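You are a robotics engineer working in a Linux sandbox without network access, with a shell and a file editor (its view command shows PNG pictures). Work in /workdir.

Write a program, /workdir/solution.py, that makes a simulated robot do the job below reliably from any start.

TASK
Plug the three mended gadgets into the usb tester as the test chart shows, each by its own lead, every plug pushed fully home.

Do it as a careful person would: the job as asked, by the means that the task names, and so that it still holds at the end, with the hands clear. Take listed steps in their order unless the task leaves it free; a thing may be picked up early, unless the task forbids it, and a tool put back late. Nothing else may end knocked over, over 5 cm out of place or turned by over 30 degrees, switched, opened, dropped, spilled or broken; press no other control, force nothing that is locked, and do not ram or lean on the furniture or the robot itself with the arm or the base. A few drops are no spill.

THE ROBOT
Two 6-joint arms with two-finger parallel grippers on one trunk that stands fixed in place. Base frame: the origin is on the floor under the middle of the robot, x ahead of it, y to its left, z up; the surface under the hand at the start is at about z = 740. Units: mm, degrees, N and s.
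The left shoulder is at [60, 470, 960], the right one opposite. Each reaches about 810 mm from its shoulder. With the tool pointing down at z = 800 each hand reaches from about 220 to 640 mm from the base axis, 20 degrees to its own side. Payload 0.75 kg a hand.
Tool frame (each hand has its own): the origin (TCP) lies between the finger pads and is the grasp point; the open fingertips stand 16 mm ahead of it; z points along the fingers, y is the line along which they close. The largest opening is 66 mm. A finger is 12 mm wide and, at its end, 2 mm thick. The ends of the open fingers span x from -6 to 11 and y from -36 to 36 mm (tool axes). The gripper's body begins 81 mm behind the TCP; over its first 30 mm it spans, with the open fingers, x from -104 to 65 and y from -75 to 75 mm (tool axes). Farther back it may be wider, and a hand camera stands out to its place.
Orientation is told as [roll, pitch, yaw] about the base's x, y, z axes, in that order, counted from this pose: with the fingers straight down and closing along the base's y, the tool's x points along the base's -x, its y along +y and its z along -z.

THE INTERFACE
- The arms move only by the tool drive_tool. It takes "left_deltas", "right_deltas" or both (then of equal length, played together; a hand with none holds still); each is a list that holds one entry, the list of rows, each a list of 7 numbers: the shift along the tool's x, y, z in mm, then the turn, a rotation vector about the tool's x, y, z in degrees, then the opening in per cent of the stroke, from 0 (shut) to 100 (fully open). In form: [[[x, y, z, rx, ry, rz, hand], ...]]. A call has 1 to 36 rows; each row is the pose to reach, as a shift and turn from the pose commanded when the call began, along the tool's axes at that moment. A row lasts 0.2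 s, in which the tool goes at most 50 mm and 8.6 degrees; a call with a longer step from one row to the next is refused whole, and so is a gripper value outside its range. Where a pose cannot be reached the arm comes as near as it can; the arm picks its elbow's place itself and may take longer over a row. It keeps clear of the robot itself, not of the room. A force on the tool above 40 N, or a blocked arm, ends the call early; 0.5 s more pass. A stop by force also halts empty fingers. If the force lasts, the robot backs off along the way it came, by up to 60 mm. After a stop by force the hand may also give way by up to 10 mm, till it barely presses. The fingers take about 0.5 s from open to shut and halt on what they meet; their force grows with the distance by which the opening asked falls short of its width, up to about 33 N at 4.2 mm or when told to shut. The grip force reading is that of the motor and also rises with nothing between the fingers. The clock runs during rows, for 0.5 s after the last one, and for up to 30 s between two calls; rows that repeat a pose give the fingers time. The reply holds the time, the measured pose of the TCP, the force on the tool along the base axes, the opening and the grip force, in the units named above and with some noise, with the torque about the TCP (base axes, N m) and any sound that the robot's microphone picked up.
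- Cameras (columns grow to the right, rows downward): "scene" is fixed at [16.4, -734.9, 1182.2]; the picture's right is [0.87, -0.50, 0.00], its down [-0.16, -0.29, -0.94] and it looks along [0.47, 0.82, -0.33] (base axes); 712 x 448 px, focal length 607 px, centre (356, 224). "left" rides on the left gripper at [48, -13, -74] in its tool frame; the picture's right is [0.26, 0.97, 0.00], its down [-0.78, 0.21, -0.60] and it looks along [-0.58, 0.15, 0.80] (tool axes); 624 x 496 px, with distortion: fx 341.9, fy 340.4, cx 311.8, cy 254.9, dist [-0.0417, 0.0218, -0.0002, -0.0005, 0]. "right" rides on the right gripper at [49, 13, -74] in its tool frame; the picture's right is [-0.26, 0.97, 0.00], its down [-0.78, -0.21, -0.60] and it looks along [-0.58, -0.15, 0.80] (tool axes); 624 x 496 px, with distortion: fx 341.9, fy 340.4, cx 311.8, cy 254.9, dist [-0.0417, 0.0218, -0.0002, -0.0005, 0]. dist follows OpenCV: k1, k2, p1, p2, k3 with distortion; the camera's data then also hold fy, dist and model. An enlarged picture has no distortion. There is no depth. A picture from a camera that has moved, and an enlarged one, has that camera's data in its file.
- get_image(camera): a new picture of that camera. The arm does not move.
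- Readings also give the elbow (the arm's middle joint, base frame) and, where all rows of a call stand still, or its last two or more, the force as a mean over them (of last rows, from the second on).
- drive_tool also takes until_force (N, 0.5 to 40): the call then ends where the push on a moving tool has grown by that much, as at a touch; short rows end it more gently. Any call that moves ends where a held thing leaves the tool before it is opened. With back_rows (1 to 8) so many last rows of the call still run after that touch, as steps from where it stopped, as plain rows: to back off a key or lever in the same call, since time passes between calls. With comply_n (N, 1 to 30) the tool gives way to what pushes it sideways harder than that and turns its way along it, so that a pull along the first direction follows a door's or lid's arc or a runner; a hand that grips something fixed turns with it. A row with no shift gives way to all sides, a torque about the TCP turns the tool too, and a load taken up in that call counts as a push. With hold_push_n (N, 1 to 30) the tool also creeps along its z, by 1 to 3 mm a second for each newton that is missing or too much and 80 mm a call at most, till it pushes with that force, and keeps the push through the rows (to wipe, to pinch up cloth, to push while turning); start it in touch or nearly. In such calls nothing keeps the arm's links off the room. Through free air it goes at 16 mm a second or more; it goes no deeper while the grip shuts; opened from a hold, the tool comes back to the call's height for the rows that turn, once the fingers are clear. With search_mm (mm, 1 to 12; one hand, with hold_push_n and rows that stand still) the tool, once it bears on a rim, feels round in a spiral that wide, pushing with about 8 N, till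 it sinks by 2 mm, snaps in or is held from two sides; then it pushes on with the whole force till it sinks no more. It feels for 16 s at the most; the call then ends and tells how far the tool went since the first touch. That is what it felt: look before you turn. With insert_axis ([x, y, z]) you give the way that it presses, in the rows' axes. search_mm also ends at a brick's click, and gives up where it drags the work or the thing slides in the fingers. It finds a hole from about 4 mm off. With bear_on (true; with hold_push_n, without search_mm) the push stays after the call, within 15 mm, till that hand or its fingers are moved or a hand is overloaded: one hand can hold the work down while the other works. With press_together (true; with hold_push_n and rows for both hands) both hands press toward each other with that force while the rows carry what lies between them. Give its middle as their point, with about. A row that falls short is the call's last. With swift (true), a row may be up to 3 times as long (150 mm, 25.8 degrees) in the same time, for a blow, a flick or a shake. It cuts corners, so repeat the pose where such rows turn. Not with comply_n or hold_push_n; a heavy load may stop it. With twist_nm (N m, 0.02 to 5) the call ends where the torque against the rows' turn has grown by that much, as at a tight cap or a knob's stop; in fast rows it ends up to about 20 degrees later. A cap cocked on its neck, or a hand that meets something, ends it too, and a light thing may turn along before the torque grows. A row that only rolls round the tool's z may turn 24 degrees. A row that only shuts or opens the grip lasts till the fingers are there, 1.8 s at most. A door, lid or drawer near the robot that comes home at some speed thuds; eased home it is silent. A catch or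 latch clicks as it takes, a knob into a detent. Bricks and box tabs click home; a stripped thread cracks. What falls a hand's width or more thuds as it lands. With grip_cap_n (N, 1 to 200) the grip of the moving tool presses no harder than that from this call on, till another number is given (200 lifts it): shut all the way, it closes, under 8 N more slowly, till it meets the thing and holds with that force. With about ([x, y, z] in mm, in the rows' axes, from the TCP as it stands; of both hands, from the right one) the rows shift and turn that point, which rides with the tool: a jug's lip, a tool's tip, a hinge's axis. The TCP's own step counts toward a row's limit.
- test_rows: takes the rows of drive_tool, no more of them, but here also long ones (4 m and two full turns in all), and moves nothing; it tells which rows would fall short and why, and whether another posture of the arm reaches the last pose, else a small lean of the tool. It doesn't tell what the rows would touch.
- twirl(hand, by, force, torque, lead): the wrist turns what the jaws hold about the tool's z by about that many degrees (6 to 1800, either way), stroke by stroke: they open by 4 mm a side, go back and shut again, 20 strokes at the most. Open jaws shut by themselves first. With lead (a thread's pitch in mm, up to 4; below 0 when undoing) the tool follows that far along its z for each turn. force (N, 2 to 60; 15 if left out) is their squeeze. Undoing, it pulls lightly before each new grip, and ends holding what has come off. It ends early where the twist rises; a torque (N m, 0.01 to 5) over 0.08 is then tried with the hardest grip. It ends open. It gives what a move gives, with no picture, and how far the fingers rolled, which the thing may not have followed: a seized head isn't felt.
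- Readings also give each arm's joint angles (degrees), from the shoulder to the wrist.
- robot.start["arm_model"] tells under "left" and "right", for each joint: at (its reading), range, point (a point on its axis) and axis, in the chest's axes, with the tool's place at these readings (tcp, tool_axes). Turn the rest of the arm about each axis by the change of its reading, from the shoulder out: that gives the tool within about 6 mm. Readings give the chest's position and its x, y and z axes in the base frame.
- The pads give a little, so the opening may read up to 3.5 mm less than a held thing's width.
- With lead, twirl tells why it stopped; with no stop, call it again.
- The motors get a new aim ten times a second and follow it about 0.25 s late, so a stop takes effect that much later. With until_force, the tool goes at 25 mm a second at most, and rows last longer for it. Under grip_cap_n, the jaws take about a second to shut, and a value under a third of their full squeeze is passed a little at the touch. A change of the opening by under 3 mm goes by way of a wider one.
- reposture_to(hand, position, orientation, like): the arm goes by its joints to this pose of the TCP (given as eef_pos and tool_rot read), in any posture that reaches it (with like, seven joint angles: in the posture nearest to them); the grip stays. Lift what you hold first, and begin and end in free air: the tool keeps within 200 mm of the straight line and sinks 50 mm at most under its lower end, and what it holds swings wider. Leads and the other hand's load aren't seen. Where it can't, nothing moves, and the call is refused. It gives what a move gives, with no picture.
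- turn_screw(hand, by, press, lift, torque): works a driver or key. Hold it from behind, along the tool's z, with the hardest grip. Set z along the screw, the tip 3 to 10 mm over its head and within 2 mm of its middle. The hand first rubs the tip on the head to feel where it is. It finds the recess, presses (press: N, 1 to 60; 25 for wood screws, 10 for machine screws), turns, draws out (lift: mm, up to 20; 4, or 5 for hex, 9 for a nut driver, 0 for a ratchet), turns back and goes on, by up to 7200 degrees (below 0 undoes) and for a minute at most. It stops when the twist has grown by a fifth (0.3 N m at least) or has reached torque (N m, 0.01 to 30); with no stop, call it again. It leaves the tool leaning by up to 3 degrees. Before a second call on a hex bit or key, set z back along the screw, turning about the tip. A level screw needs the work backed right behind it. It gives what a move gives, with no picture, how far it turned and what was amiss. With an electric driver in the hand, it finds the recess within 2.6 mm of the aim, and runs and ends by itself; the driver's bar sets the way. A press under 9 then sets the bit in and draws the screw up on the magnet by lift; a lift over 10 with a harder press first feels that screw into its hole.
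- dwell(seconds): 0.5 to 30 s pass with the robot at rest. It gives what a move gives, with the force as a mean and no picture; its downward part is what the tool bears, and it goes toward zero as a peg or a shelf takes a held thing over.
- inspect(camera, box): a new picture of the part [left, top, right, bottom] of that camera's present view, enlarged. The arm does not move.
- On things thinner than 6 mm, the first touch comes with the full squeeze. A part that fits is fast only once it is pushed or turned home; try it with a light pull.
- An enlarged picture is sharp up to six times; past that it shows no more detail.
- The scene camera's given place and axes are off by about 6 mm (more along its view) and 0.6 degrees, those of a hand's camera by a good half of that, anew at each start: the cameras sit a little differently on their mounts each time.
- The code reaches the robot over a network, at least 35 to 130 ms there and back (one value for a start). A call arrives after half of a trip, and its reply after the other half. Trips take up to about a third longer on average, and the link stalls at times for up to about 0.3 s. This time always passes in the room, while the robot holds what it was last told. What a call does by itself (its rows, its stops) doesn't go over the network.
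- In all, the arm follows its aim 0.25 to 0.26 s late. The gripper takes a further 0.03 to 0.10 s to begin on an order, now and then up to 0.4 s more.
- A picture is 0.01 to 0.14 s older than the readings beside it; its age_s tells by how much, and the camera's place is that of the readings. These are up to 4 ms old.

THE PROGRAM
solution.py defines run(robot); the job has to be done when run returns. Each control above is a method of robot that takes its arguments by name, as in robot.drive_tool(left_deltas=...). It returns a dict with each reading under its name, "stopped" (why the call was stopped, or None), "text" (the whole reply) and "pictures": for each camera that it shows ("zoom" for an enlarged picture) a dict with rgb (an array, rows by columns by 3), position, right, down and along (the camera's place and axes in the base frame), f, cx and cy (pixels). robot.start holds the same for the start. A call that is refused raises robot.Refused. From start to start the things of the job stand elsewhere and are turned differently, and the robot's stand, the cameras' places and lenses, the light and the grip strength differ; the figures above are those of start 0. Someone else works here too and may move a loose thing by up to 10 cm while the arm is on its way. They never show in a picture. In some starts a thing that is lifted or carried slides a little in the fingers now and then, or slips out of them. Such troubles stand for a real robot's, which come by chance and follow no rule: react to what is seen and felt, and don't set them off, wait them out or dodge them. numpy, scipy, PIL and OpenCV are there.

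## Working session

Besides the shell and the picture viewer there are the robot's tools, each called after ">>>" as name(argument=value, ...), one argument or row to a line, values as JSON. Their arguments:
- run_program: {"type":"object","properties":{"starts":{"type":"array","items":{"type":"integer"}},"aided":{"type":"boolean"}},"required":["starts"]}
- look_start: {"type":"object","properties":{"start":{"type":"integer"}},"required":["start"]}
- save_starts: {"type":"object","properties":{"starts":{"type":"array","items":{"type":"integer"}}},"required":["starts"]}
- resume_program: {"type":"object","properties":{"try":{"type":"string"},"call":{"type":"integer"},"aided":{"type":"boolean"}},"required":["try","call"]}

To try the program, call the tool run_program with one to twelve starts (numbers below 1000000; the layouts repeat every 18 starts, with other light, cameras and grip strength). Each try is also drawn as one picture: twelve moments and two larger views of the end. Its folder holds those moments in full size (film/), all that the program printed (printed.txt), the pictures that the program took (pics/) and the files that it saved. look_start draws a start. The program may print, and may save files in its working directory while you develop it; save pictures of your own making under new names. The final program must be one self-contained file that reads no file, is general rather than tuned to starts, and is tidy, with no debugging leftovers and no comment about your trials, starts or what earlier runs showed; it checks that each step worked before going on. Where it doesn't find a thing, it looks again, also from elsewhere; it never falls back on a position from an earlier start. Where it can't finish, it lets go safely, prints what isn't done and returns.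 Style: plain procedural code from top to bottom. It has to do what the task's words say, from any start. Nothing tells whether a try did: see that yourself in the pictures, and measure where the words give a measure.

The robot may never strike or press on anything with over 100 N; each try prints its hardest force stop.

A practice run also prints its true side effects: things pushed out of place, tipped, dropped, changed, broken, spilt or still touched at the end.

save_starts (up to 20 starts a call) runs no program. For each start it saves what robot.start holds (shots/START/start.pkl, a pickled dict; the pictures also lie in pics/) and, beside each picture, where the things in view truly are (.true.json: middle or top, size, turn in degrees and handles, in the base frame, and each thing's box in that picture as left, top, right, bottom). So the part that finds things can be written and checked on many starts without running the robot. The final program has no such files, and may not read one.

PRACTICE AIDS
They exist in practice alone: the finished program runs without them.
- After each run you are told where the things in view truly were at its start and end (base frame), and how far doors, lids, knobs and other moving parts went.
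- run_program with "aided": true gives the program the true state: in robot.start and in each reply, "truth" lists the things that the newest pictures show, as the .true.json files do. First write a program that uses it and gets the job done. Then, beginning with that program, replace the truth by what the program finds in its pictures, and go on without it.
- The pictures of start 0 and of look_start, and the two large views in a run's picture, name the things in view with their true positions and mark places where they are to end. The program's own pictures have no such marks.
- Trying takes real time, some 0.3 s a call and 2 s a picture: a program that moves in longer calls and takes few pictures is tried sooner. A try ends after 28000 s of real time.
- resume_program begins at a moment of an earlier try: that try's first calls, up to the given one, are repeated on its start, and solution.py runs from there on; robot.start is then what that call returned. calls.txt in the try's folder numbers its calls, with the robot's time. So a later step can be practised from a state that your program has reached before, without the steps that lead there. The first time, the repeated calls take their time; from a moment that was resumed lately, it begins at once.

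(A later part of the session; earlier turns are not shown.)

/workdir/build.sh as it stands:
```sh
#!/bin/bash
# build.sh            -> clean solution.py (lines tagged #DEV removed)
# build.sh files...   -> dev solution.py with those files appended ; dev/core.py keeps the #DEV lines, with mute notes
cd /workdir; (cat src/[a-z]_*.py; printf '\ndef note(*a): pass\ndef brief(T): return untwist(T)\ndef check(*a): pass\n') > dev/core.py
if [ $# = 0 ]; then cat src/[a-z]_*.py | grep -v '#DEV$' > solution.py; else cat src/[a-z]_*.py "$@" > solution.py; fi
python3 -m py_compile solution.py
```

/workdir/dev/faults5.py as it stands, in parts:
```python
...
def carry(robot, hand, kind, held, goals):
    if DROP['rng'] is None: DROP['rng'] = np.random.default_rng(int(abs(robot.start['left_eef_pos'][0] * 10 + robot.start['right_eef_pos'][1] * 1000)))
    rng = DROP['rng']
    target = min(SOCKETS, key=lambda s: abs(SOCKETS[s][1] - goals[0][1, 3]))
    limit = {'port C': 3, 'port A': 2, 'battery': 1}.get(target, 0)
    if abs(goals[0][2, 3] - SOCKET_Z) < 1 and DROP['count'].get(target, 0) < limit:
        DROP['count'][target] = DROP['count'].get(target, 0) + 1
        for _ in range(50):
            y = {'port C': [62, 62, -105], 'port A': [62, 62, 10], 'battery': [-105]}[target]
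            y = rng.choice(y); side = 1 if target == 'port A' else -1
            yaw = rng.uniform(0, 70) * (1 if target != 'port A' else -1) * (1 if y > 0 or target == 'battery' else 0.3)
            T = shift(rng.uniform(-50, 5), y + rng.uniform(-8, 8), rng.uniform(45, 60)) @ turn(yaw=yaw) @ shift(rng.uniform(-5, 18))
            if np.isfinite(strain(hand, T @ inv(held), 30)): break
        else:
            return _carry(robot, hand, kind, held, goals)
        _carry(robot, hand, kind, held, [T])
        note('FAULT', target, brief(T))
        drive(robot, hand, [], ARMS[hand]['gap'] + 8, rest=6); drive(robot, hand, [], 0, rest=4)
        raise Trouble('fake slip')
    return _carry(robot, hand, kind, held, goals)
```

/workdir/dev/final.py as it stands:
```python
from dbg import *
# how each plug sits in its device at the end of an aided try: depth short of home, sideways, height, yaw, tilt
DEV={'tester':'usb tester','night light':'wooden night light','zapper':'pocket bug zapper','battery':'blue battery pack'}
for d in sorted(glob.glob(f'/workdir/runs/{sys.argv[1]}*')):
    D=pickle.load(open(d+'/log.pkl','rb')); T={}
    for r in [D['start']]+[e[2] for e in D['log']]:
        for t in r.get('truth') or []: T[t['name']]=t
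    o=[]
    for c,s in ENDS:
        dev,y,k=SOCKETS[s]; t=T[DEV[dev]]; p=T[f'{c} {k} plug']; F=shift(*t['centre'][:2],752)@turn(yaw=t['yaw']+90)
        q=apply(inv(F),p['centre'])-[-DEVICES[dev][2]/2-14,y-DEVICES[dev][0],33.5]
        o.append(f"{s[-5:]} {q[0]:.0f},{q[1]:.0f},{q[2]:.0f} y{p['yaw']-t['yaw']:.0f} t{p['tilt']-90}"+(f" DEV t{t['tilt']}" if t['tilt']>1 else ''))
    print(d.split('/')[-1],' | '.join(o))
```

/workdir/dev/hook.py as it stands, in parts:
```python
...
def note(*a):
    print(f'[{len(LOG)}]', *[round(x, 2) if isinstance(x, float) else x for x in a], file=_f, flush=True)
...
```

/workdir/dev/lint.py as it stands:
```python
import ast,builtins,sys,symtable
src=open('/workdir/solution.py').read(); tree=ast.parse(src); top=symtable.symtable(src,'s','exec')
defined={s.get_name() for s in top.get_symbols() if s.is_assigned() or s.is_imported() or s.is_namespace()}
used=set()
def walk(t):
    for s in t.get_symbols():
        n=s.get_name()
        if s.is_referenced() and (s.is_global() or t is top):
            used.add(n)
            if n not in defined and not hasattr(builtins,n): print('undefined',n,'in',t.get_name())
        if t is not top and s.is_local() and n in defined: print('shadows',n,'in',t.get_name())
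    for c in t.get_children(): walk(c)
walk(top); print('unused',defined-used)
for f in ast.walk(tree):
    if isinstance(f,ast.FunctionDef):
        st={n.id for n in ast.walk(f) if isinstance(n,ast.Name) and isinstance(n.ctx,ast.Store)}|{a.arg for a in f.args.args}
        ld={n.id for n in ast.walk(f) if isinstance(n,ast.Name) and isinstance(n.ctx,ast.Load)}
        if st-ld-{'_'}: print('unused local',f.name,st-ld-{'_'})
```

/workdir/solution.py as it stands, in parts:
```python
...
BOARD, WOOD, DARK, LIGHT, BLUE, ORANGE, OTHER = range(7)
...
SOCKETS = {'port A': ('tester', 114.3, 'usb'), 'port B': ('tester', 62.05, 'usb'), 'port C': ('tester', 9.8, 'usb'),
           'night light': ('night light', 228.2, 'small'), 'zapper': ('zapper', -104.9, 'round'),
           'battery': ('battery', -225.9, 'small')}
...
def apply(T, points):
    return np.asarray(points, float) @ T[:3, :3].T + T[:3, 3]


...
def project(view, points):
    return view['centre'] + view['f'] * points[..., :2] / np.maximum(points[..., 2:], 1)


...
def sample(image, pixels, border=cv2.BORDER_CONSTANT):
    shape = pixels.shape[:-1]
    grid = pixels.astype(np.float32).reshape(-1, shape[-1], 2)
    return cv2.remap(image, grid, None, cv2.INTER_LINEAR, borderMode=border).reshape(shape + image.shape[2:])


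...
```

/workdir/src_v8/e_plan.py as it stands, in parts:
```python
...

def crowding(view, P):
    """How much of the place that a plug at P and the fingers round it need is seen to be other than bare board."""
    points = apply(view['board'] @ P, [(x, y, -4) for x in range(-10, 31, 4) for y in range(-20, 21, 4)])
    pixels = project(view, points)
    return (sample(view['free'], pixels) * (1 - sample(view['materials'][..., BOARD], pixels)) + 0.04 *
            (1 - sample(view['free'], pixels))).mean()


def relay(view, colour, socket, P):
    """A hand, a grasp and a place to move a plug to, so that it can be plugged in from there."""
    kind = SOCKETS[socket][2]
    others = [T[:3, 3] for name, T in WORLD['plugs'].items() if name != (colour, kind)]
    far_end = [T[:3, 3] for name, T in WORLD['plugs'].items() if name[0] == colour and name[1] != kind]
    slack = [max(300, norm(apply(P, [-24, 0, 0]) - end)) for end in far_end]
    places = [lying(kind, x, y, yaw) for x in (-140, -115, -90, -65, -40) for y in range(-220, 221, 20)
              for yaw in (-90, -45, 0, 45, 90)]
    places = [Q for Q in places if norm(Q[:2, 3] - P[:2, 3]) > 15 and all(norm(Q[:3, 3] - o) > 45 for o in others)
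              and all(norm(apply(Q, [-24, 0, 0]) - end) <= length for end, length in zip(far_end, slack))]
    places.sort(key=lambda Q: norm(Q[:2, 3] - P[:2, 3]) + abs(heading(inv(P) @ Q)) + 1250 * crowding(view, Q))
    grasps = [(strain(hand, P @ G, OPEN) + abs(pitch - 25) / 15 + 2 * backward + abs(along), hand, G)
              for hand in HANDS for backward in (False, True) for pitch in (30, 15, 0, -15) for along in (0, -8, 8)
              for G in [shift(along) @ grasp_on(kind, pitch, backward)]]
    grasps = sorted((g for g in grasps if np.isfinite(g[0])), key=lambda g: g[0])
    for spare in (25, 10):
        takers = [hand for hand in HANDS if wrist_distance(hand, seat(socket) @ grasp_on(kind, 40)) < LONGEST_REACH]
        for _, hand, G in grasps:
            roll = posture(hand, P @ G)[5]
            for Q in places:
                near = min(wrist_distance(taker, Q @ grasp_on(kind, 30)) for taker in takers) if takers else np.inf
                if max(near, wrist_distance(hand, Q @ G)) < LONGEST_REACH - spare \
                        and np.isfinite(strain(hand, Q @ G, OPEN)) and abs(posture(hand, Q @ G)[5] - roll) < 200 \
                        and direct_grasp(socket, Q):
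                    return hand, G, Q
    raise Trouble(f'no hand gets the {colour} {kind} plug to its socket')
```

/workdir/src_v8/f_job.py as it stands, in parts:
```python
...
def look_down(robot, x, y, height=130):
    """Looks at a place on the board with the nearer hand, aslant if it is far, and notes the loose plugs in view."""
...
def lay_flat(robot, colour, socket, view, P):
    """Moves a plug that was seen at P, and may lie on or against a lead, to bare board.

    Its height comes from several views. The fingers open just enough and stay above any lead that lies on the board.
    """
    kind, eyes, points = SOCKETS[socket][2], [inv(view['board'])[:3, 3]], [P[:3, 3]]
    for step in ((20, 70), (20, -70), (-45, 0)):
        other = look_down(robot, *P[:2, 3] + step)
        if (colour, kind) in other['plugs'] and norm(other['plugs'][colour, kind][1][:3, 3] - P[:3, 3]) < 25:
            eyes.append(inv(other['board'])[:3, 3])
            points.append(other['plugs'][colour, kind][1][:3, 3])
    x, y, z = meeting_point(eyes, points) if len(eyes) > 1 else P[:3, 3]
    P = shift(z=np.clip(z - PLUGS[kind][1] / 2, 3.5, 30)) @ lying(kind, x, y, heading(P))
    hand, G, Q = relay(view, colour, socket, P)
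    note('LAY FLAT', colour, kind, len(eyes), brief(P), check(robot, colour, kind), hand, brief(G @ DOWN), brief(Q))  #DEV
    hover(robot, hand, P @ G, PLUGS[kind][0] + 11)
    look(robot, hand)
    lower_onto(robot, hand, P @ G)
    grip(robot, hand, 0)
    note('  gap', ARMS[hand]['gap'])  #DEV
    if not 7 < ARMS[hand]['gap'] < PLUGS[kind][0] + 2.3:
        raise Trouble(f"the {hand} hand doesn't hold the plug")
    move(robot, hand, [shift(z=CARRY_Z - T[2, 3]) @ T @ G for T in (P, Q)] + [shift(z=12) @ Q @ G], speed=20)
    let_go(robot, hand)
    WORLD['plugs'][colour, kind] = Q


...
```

```bash
cd /workdir; python3 - <<'E'
def sub(f, a, b):
    s = open(f).read(); assert s.count(a) == 1, (f, a, s.count(a)); open(f, 'w').write(s.replace(a, b))
sub('src/e_plan.py', '''def crowding(view, P):''', '''def crowding(views, P):''')
sub('src/e_plan.py', """    points = apply(view['board'] @ P, [(x, y, -4) for x in range(-10, 31, 4) for y in range(-20, 21, 4)])
    pixels = project(view, points)
    return (sample(view['free'], pixels) * (1 - sample(view['materials'][..., BOARD], pixels)) + 0.04 *
            (1 - sample(view['free'], pixels))).mean()
""", """    points, seen, bare = [(x, y, -4) for x in range(-10, 31, 4) for y in range(-20, 21, 4)], [], []
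    for view in views:
        pixels = project(view, apply(view['board'] @ P, points))
        seen.append(sample(view['free'], pixels))
        bare.append(sample(view['materials'][..., BOARD], pixels))
    return (np.max(seen * (1 - np.array(bare)), axis=0) + 0.04 * (1 - np.max(seen, axis=0))).mean()
""")
sub('src/e_plan.py', "def relay(view, colour", "def relay(views, colour")
sub('src/e_plan.py', "crowding(view, Q)", "crowding(views, Q)")
sub('src/f_job.py', """    kind, eyes, points = SOCKETS[socket][2], [inv(view['board'])[:3, 3]], [P[:3, 3]]
    for step in ((20, 70), (20, -70), (-45, 0)):
        other = look_down(robot, *P[:2, 3] + step)
""", """    kind, eyes, points = SOCKETS[socket][2], [inv(view['board'])[:3, 3]], [P[:3, 3]]
    others = [look_down(robot, *P[:2, 3] + step) for step in ((20, 70), (20, -70), (-45, 0))]
    for other in others:
""")
sub('src/f_job.py', """    hand, G, Q = relay(view, colour, socket, P)
    note('LAY""", """    hand, G, Q = relay([view, *others], colour, socket, P)
    note('LAY""")
sub('src/f_job.py', """        hand, G, Q = relay(view, colour, socket, P)
""", """        first_choice = relay([view], colour, socket, P)[2]
        hand, G, Q = relay([view, look_down(robot, *first_choice[:2, 3])], colour, socket, P)
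""")
E
./build.sh; awk 'length>120' solution.py; python3 dev/lint.py | grep -v shadows; cp solution.py dev/clean_6.py; diff dev/clean_5.py dev/clean_6.py
cat > dev/faults7.py <<'E'

# ---- development: one drop over a seated lead per try
exec_limit = {'port C': 1}
E
sed "s/{'port C': 3, 'port A': 2, 'battery': 1}/{'port C': 1, 'port A': 1}/" dev/faults5.py > dev/faults7.py
./build.sh dev/hook.py dev/faults7.py
```

```text
unused {'run'}
900c900
< def crowding(view, P):
---
> def crowding(views, P):
902,905c902,907
<     points = apply(view['board'] @ P, [(x, y, -4) for x in range(-10, 31, 4) for y in range(-20, 21, 4)])
<     pixels = project(view, points)
<     return (sample(view['free'], pixels) * (1 - sample(view['materials'][..., BOARD], pixels)) + 0.04 *
<             (1 - sample(view['free'], pixels))).mean()
---
>     points, seen, bare = [(x, y, -4) for x in range(-10, 31, 4) for y in range(-20, 21, 4)], [], []
>     for view in views:
>         pixels = project(view, apply(view['board'] @ P, points))
>         seen.append(sample(view['free'], pixels))
>         bare.append(sample(view['materials'][..., BOARD], pixels))
>     return (np.max(seen * (1 - np.array(bare)), axis=0) + 0.04 * (1 - np.max(seen, axis=0))).mean()
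908c910
< def relay(view, colour, socket, P):
---
> def relay(views, colour, socket, P):
918c920
<     places.sort(key=lambda Q: norm(Q[:2, 3] - P[:2, 3]) + abs(heading(inv(P) @ Q)) + 1250 * crowding(view, Q))
---
>     places.sort(key=lambda Q: norm(Q[:2, 3] - P[:2, 3]) + abs(heading(inv(P) @ Q)) + 1250 * crowding(views, Q))
1230,1231c1232,1233
<     for step in ((20, 70), (20, -70), (-45, 0)):
<         other = look_down(robot, *P[:2, 3] + step)
---
>     others = [look_down(robot, *P[:2, 3] + step) for step in ((20, 70), (20, -70), (-45, 0))]
>     for other in others:
1237c1239
<     hand, G, Q = relay(view, colour, socket, P)
---
>     hand, G, Q = relay([view, *others], colour, socket, P)
1271c1273,1274
<         hand, G, Q = relay(view, colour, socket, P)
---
>         first_choice = relay([view], colour, socket, P)[2]
>         hand, G, Q = relay([view, look_down(robot, *first_choice[:2, 3])], colour, socket, P)
```

>>> run_program(
  starts=[180,185,176,191],
  aided=true,
)

```text
start 180: the program ran to its end; ended at 661 s after 334 calls; force stops 0; side effects: none; picture: runs/041_start180/film.png
truly, at the start (base frame, mm): white lead middle [356.0, -33.0, 754.0]; white small plug middle [353.0, 162.0, 757.0], turned 1.0 degrees; white usb plug middle [358.0, -230.0, 757.0], turned -179.0 degrees; orange lead middle [405.0, -63.0, 754.0]; orange usb plug middle [403.0, 149.0, 757.0], turned 1.0 degrees; orange small plug middle [409.0, -273.0, 757.0], turned -179.0 degrees; black lead middle [455.0, -41.0, 754.0]; black usb plug middle [453.0, 155.0, 757.0], turned 1.0 degrees; black round plug middle [459.0, -238.0, 758.0], turned -179.0 degrees; brown work board middle [491.0, -51.0, 752.0], turned -89.0 degrees; usb tester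 middle [585.0, 12.0, 787.0], turned -89.0 degrees; wooden night light middle [578.0, 178.0, 806.0], turned -89.0 degrees; pocket bug zapper middle [587.0, -155.0, 804.0], turned -89.0 degrees
truly, at the end (base frame, mm): white lead middle [429.0, 124.0, 769.0]; white small plug middle [530.0, 177.0, 786.0], turned -89.0 degrees; white usb plug middle [532.0, 64.0, 786.0], turned -89.0 degrees; orange lead middle [443.0, -148.0, 767.0]; orange usb plug middle [534.0, -40.0, 786.0], turned -89.0 degrees; orange small plug middle [536.0, -276.0, 786.0], turned -89.0 degrees; black lead middle [443.0, -71.0, 767.0]; black usb plug middle [533.0, 12.0, 786.0], turned -89.0 degrees; black round plug middle [536.0, -155.0, 786.0], turned -89.0 degrees; folded blue shirt middle [441.0, -475.0, 771.0], turned -89.0 degrees; folded blue shirt middle [440.0, -483.0, 750.0], turned -91.0 degrees; green football shirt middle [552.0, 367.0, 776.0]; white wash tub middle [550.0, 365.0, 775.0], turned -90.0 degrees; blue battery pack middle [592.0, -275.0, 778.0], turned -89.0 degrees; wooden night light middle [580.0, 178.0, 806.0], turned -89.0 degrees; pocket bug zapper middle [590.0, -154.0, 804.0], turned -89.0 degrees
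orange lead to port C: fake slip
white lead to port A: fake slip
All six plugs are home.

start 185: the program ran to its end; ended at 781 s after 402 calls; force stops 0; side effects: none; picture: runs/041_start185/film.png
truly, at the start (base frame, mm): white lead middle [348.0, -77.0, 754.0]; white small plug middle [355.0, 118.0, 757.0], turned -2.0 degrees; white usb plug middle [340.0, -273.0, 757.0], turned 178.0 degrees; orange lead middle [396.0, -109.0, 754.0]; orange usb plug middle [404.0, 102.0, 757.0], turned -2.0 degrees; orange small plug middle [389.0, -319.0, 757.0], turned 178.0 degrees; black lead middle [446.0, -91.0, 754.0]; black usb plug middle [454.0, 106.0, 757.0], turned -2.0 degrees; black round plug middle [440.0, -287.0, 758.0], turned 178.0 degrees; blue battery pack middle [568.0, -331.0, 778.0], turned -92.0 degrees; pocket bug zapper middle [573.0, -211.0, 804.0], turned -92.0 degrees; folded blue shirt middle [441.0, -525.0, 771.0], turned -89.0 degrees; brown work board middle [482.0, -102.0, 752.0], turned -92.0 degrees; wooden night light middle [580.0, 122.0, 806.0], turned -92.0 degrees; folded blue shirt middle [440.0, -533.0, 750.0], turned -91.0 degrees; usb tester middle [579.0, -44.0, 787.0], turned -92.0 degrees
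truly, at the end (base frame, mm): white lead middle [429.0, 77.0, 768.0]; white small plug middle [533.0, 124.0, 786.0], turned -92.0 degrees; white usb plug middle [530.0, 11.0, 786.0], turned -92.0 degrees; orange lead middle [432.0, -192.0, 770.0]; orange usb plug middle [526.0, -92.0, 786.0], turned -92.0 degrees; orange small plug middle [515.0, -328.0, 786.0], turned -92.0 degrees; black lead middle [429.0, -118.0, 768.0]; black usb plug middle [528.0, -40.0, 786.0], turned -92.0 degrees; black round plug middle [521.0, -207.0, 785.0], turned -93.0 degrees; folded blue shirt middle [441.0, -525.0, 771.0], turned -89.0 degrees; folded blue shirt middle [440.0, -533.0, 750.0], turned -91.0 degrees; green football shirt middle [552.0, 317.0, 776.0]; blue battery pack middle [571.0, -331.0, 778.0], turned -92.0 degrees; white wash tub middle [550.0, 315.0, 775.0], turned -90.0 degrees; pocket bug zapper middle [576.0, -209.0, 804.0], turned -92.0 degrees; brown work board middle [484.0, -101.0, 752.0], turned -92.0 degrees
orange lead to port C: fake slip
white lead to port A: fake slip
white lead to port A: something lies in the way of the left fingers
All six plugs are home.

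start 176: the program ran to its end; ended at 605 s after 340 calls; force stops 0; side effects: none; picture: runs/041_start176/film.png
truly, at the start (base frame, mm): white lead middle [369.0, 62.0, 754.0]; white small plug middle [366.0, 257.0, 757.0], turned 1.0 degrees; white usb plug middle [371.0, -135.0, 757.0], turned -179.0 degrees; orange lead middle [419.0, 32.0, 754.0]; orange usb plug middle [416.0, 244.0, 757.0], turned 1.0 degrees; orange small plug middle [422.0, -178.0, 757.0], turned -179.0 degrees; black lead middle [468.0, 53.0, 754.0]; black usb plug middle [466.0, 249.0, 757.0], turned 1.0 degrees; black round plug middle [472.0, -144.0, 758.0], turned -179.0 degrees; pocket bug zapper middle [601.0, -60.0, 804.0], turned -89.0 degrees; brown work board middle [504.0, 43.0, 752.0], turned -89.0 degrees; blue battery pack middle [602.0, -181.0, 778.0], turned -89.0 degrees; folded blue shirt middle [441.0, -375.0, 771.0], turned -89.0 degrees; folded blue shirt middle [440.0, -383.0, 750.0], turned -91.0 degrees; usb tester middle [598.0, 107.0, 787.0], turned -89.0 degrees
truly, at the end (base frame, mm): white lead middle [442.0, 219.0, 769.0]; white small plug middle [543.0, 271.0, 786.0], turned -89.0 degrees; white usb plug middle [545.0, 156.0, 786.0], turned -89.0 degrees; orange lead middle [453.0, -63.0, 768.0]; orange usb plug middle [547.0, 52.0, 786.0], turned -89.0 degrees; orange small plug middle [549.0, -182.0, 786.0], turned -89.0 degrees; black lead middle [454.0, 26.0, 766.0]; black usb plug middle [546.0, 104.0, 786.0], turned -89.0 degrees; black round plug middle [548.0, -61.0, 786.0], turned -89.0 degrees; folded blue shirt middle [441.0, -375.0, 771.0], turned -89.0 degrees; folded blue shirt middle [440.0, -383.0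, 750.0], turned -91.0 degrees; green football shirt middle [552.0, 467.0, 776.0]; white wash tub middle [550.0, 465.0, 775.0], turned -90.0 degrees; wooden night light middle [594.0, 272.0, 806.0], turned -89.0 degrees; blue battery pack middle [605.0, -182.0, 778.0], turned -89.0 degrees
orange lead to port C: fake slip
orange lead to port C: another lead lies against the orange usb plug
white lead to port A: fake slip
white lead to port A: another lead lies against the white usb plug
All six plugs are home.

start 191: the program ran to its end; ended at 670 s after 335 calls; force stops 0; side effects: none; picture: runs/041_start191/film.png
truly, at the start (base frame, mm): white lead middle [312.0, -32.0, 754.0]; white small plug middle [304.0, 163.0, 757.0], turned 2.0 degrees; white usb plug middle [319.0, -228.0, 757.0], turned -178.0 degrees; orange lead middle [362.0, -60.0, 754.0]; orange usb plug middle [355.0, 151.0, 757.0], turned 2.0 degrees; orange small plug middle [371.0, -270.0, 757.0], turned -178.0 degrees; black lead middle [411.0, -38.0, 754.0]; black usb plug middle [404.0, 158.0, 757.0], turned 2.0 degrees; black round plug middle [420.0, -235.0, 758.0], turned -178.0 degrees; pocket bug zapper middle [546.0, -148.0, 804.0], turned -88.0 degrees; wooden night light middle [528.0, 185.0, 806.0], turned -88.0 degrees; blue battery pack middle [551.0, -269.0, 778.0], turned -88.0 degrees; usb tester middle [540.0, 19.0, 787.0], turned -88.0 degrees; brown work board middle [447.0, -47.0, 752.0], turned -88.0 degrees; folded blue shirt middle [391.0, -475.0, 771.0], turned -89.0 degrees; folded blue shirt middle [390.0, -483.0, 750.0], turned -91.0 degrees
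truly, at the end (base frame, mm): white lead middle [381.0, 126.0, 769.0]; white small plug middle [480.0, 182.0, 786.0], turned -88.0 degrees; white usb plug middle [486.0, 68.0, 786.0], turned -88.0 degrees; orange lead middle [399.0, -153.0, 768.0]; orange usb plug middle [490.0, -36.0, 786.0], turned -88.0 degrees; orange small plug middle [498.0, -271.0, 786.0], turned -88.0 degrees; black lead middle [396.0, -69.0, 767.0]; black usb plug middle [488.0, 16.0, 786.0], turned -88.0 degrees; black round plug middle [494.0, -150.0, 786.0], turned -88.0 degrees; folded blue shirt middle [391.0, -475.0, 771.0], turned -89.0 degrees; folded blue shirt middle [390.0, -483.0, 750.0], turned -91.0 degrees; green football shirt middle [502.0, 367.0, 776.0]; white wash tub middle [500.0, 365.0, 775.0], turned -90.0 degrees; blue battery pack middle [553.0, -269.0, 778.0], turned -88.0 degrees; wooden night light middle [531.0, 184.0, 806.0], turned -88.0 degrees; pocket bug zapper middle [549.0, -148.0, 804.0], turned -88.0 degrees
orange lead to port C: fake slip
orange lead to port C: another lead lies against the orange usb plug
white lead to port A: fake slip
All six plugs are home.
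```

```bash
cd /workdir; ./build.sh; cmp solution.py dev/clean_6.py && echo "clean_6 in place"; rm -rf src_v9; cp -r src src_v9; for d in runs/041*; do echo "== $d"; grep -a -E "RELAY|LAY FLAT|RECHECK|levelled|TEXT|TROUBLE" $d/log.txt | cut -c1-130 | grep -a -v -E "RECHECK .* False .*droop (-?0\..|1\.[0-4])$"; done; cd dev; python3 final.py 041
```

```text
clean_6 in place
== runs/041_start176
[117] TROUBLE fake slip
[129] TROUBLE another lead lies against the orange usb plug
[140] LAY FLAT orange usb 4 [-34.84  89.29  10.19   0.     0.    51.35] truth [-33.  89.  10.] 52 tilt 84 [751.0, 773.0] left [ -1
[226] TROUBLE fake slip
[244] TROUBLE another lead lies against the white usb plug
[255] LAY FLAT white usb 4 [  1.91  41.65   9.     0.     0.   -22.14] truth [ 3. 42.  6.] -22 tilt 86 [751.0, 765.0] left [ -5.56
[302] RECHECK port B True -3.3 truth [40. 62. 33.] -3 tilt 93 [778.0, 792.0] droop 3.3
[306]   levelled -5.25 [ 0.4  -0.31  0.47  0.28  0.1   0.22]
[320] RECHECK port C True 0.5 truth [41.  8. 34.] 0 tilt 90 [780.0, 791.0] droop 0.3
== runs/041_start180
[40] RELAY black port B left [ -1.93   0.    13.68   0.   -15.     0.  ] [-115.   120.     5.5    0.     0.    90. ]
[132] TROUBLE fake slip
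[228] TROUBLE fake slip
[277] RECHECK port B True -0.7 truth [42. 63. 34.] -1 tilt 91 [780.0, 791.0] droop 0.4
[297] RECHECK port C True -0.0 truth [41. 10. 34.] 0 tilt 90 [780.0, 791.0] droop 0.5
[314] RECHECK zapper True -0.2 truth [  40. -105.   34.] 0 tilt 91 [779.0, 792.0] droop 0.9
== runs/041_start185
[40] RELAY black port B left [ 2.2  0.  12.4  0.  -0.   0. ] [-115.   160.     5.5    0.     0.    90. ]
[130] TROUBLE fake slip
[216] RELAY white port A right [ -5.56   0.    13.75   0.   -30.     0.  ] [-65.  -20.    5.5   0.    0.  -45. ]
[242] TROUBLE fake slip
[259] TROUBLE something lies in the way of the left fingers
[273] LAY FLAT white usb 4 [  7.54  38.23   9.     0.     0.   -14.47] truth [ 5. 39.  6.] -15 tilt 88 [752.0, 765.0] right [ -5.5
[299] TEXT None pop
[325] RECHECK port B True -2.4 truth [36. 63. 26.] -1 tilt 109 [766.0, 791.0] droop 12.1
[330]   levelled -6.0 [ 0.42  0.28  0.6   0.05 -0.06 -0.29]
[344] RECHECK port B False -1.8 truth [39. 63. 32.] -1 tilt 95 [776.0, 792.0] droop 3.6
[349]   levelled -5.71 [ 0.05  0.03  0.73  0.18  0.21 -0.13]
[363] RECHECK port C True -0.0 truth [41. 10. 34.] 0 tilt 90 [780.0, 791.0] droop 0.7
[382] RECHECK zapper True -0.2 truth [  41. -106.   33.] 0 tilt 91 [779.0, 792.0] droop 1.1
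== runs/041_start191
[118] TROUBLE fake slip
[132] TROUBLE another lead lies against the orange usb plug
[146] LAY FLAT orange usb 3 [-26.65  88.11   9.     0.     0.    57.03] truth [-27.  88.  10.] 57 tilt 79 [750.0, 774.0] right [ -
[236] TROUBLE fake slip
[291] RECHECK port B True -0.4 truth [40. 62. 33.] 0 tilt 91 [779.0, 792.0] droop 1.3
[312] RECHECK port C True 0.3 truth [41. 10. 34.] 1 tilt 91 [780.0, 791.0] droop 0.3
041_start176 apper -1,-0,0 y0 t1 | ort B -1,-1,0 y0 t0 | ttery -2,1,0 y0 t1 | ort C -1,-1,0 y0 t0 | light -2,-0,0 y0 t0 | ort A -1,-1,0 y0 t0
041_start180 apper -0,-0,0 y0 t0 | ort B -1,-0,0 y0 t0 | ttery -2,-0,0 y0 t1 | ort C -1,0,0 y0 t0 | light -1,-0,0 y0 t0 | ort A -1,-0,0 y0 t0
041_start185 apper -1,0,-0 y-1 t1 | ort B -0,0,0 y0 t0 | ttery -2,1,0 y0 t1 | ort C -0,0,0 y0 t0 | light -1,-1,0 y0 t1 | ort A 0,-1,0 y0 t1
041_start191 apper -1,-0,0 y0 t1 | ort B -0,-0,0 y0 t1 | ttery -1,-0,0 y0 t1 | ort C 0,0,0 y0 t1 | light -2,-0,0 y0 t0 | ort A -0,-0,0 y0 t1
```

```bash
cd /workdir && cmp solution.py dev/clean_6.py && wc solution.py && python3 dev/lint.py | head -20; ls
```

```text
 1376  9424 70021 solution.py
shadows colour in edge_candidates
shadows colour in colour_map
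shadows colour in best_plug
shadows colour in plugs_in_view
shadows colour in lead_beside
shadows colour in held_plug
shadows socket in socket_in_view
shadows socket in sticking
shadows colour in plug_in_socket
shadows socket in plug_in_socket
shadows socket in droop
shadows socket in seat
shadows socket in direct_grasp
shadows socket in socket_grasp
shadows colour in relay
shadows socket in relay
shadows colour in look_down
shadows sockets in look_down
shadows colour in find_plug
shadows colour in see_held
__pycache__
build.sh
data
dev
pics
runs
shots
solution.py
src
src_v1
src_v2
src_v3
src_v4
src_v5
src_v6
src_v7
src_v8
src_v9
start0
v
```

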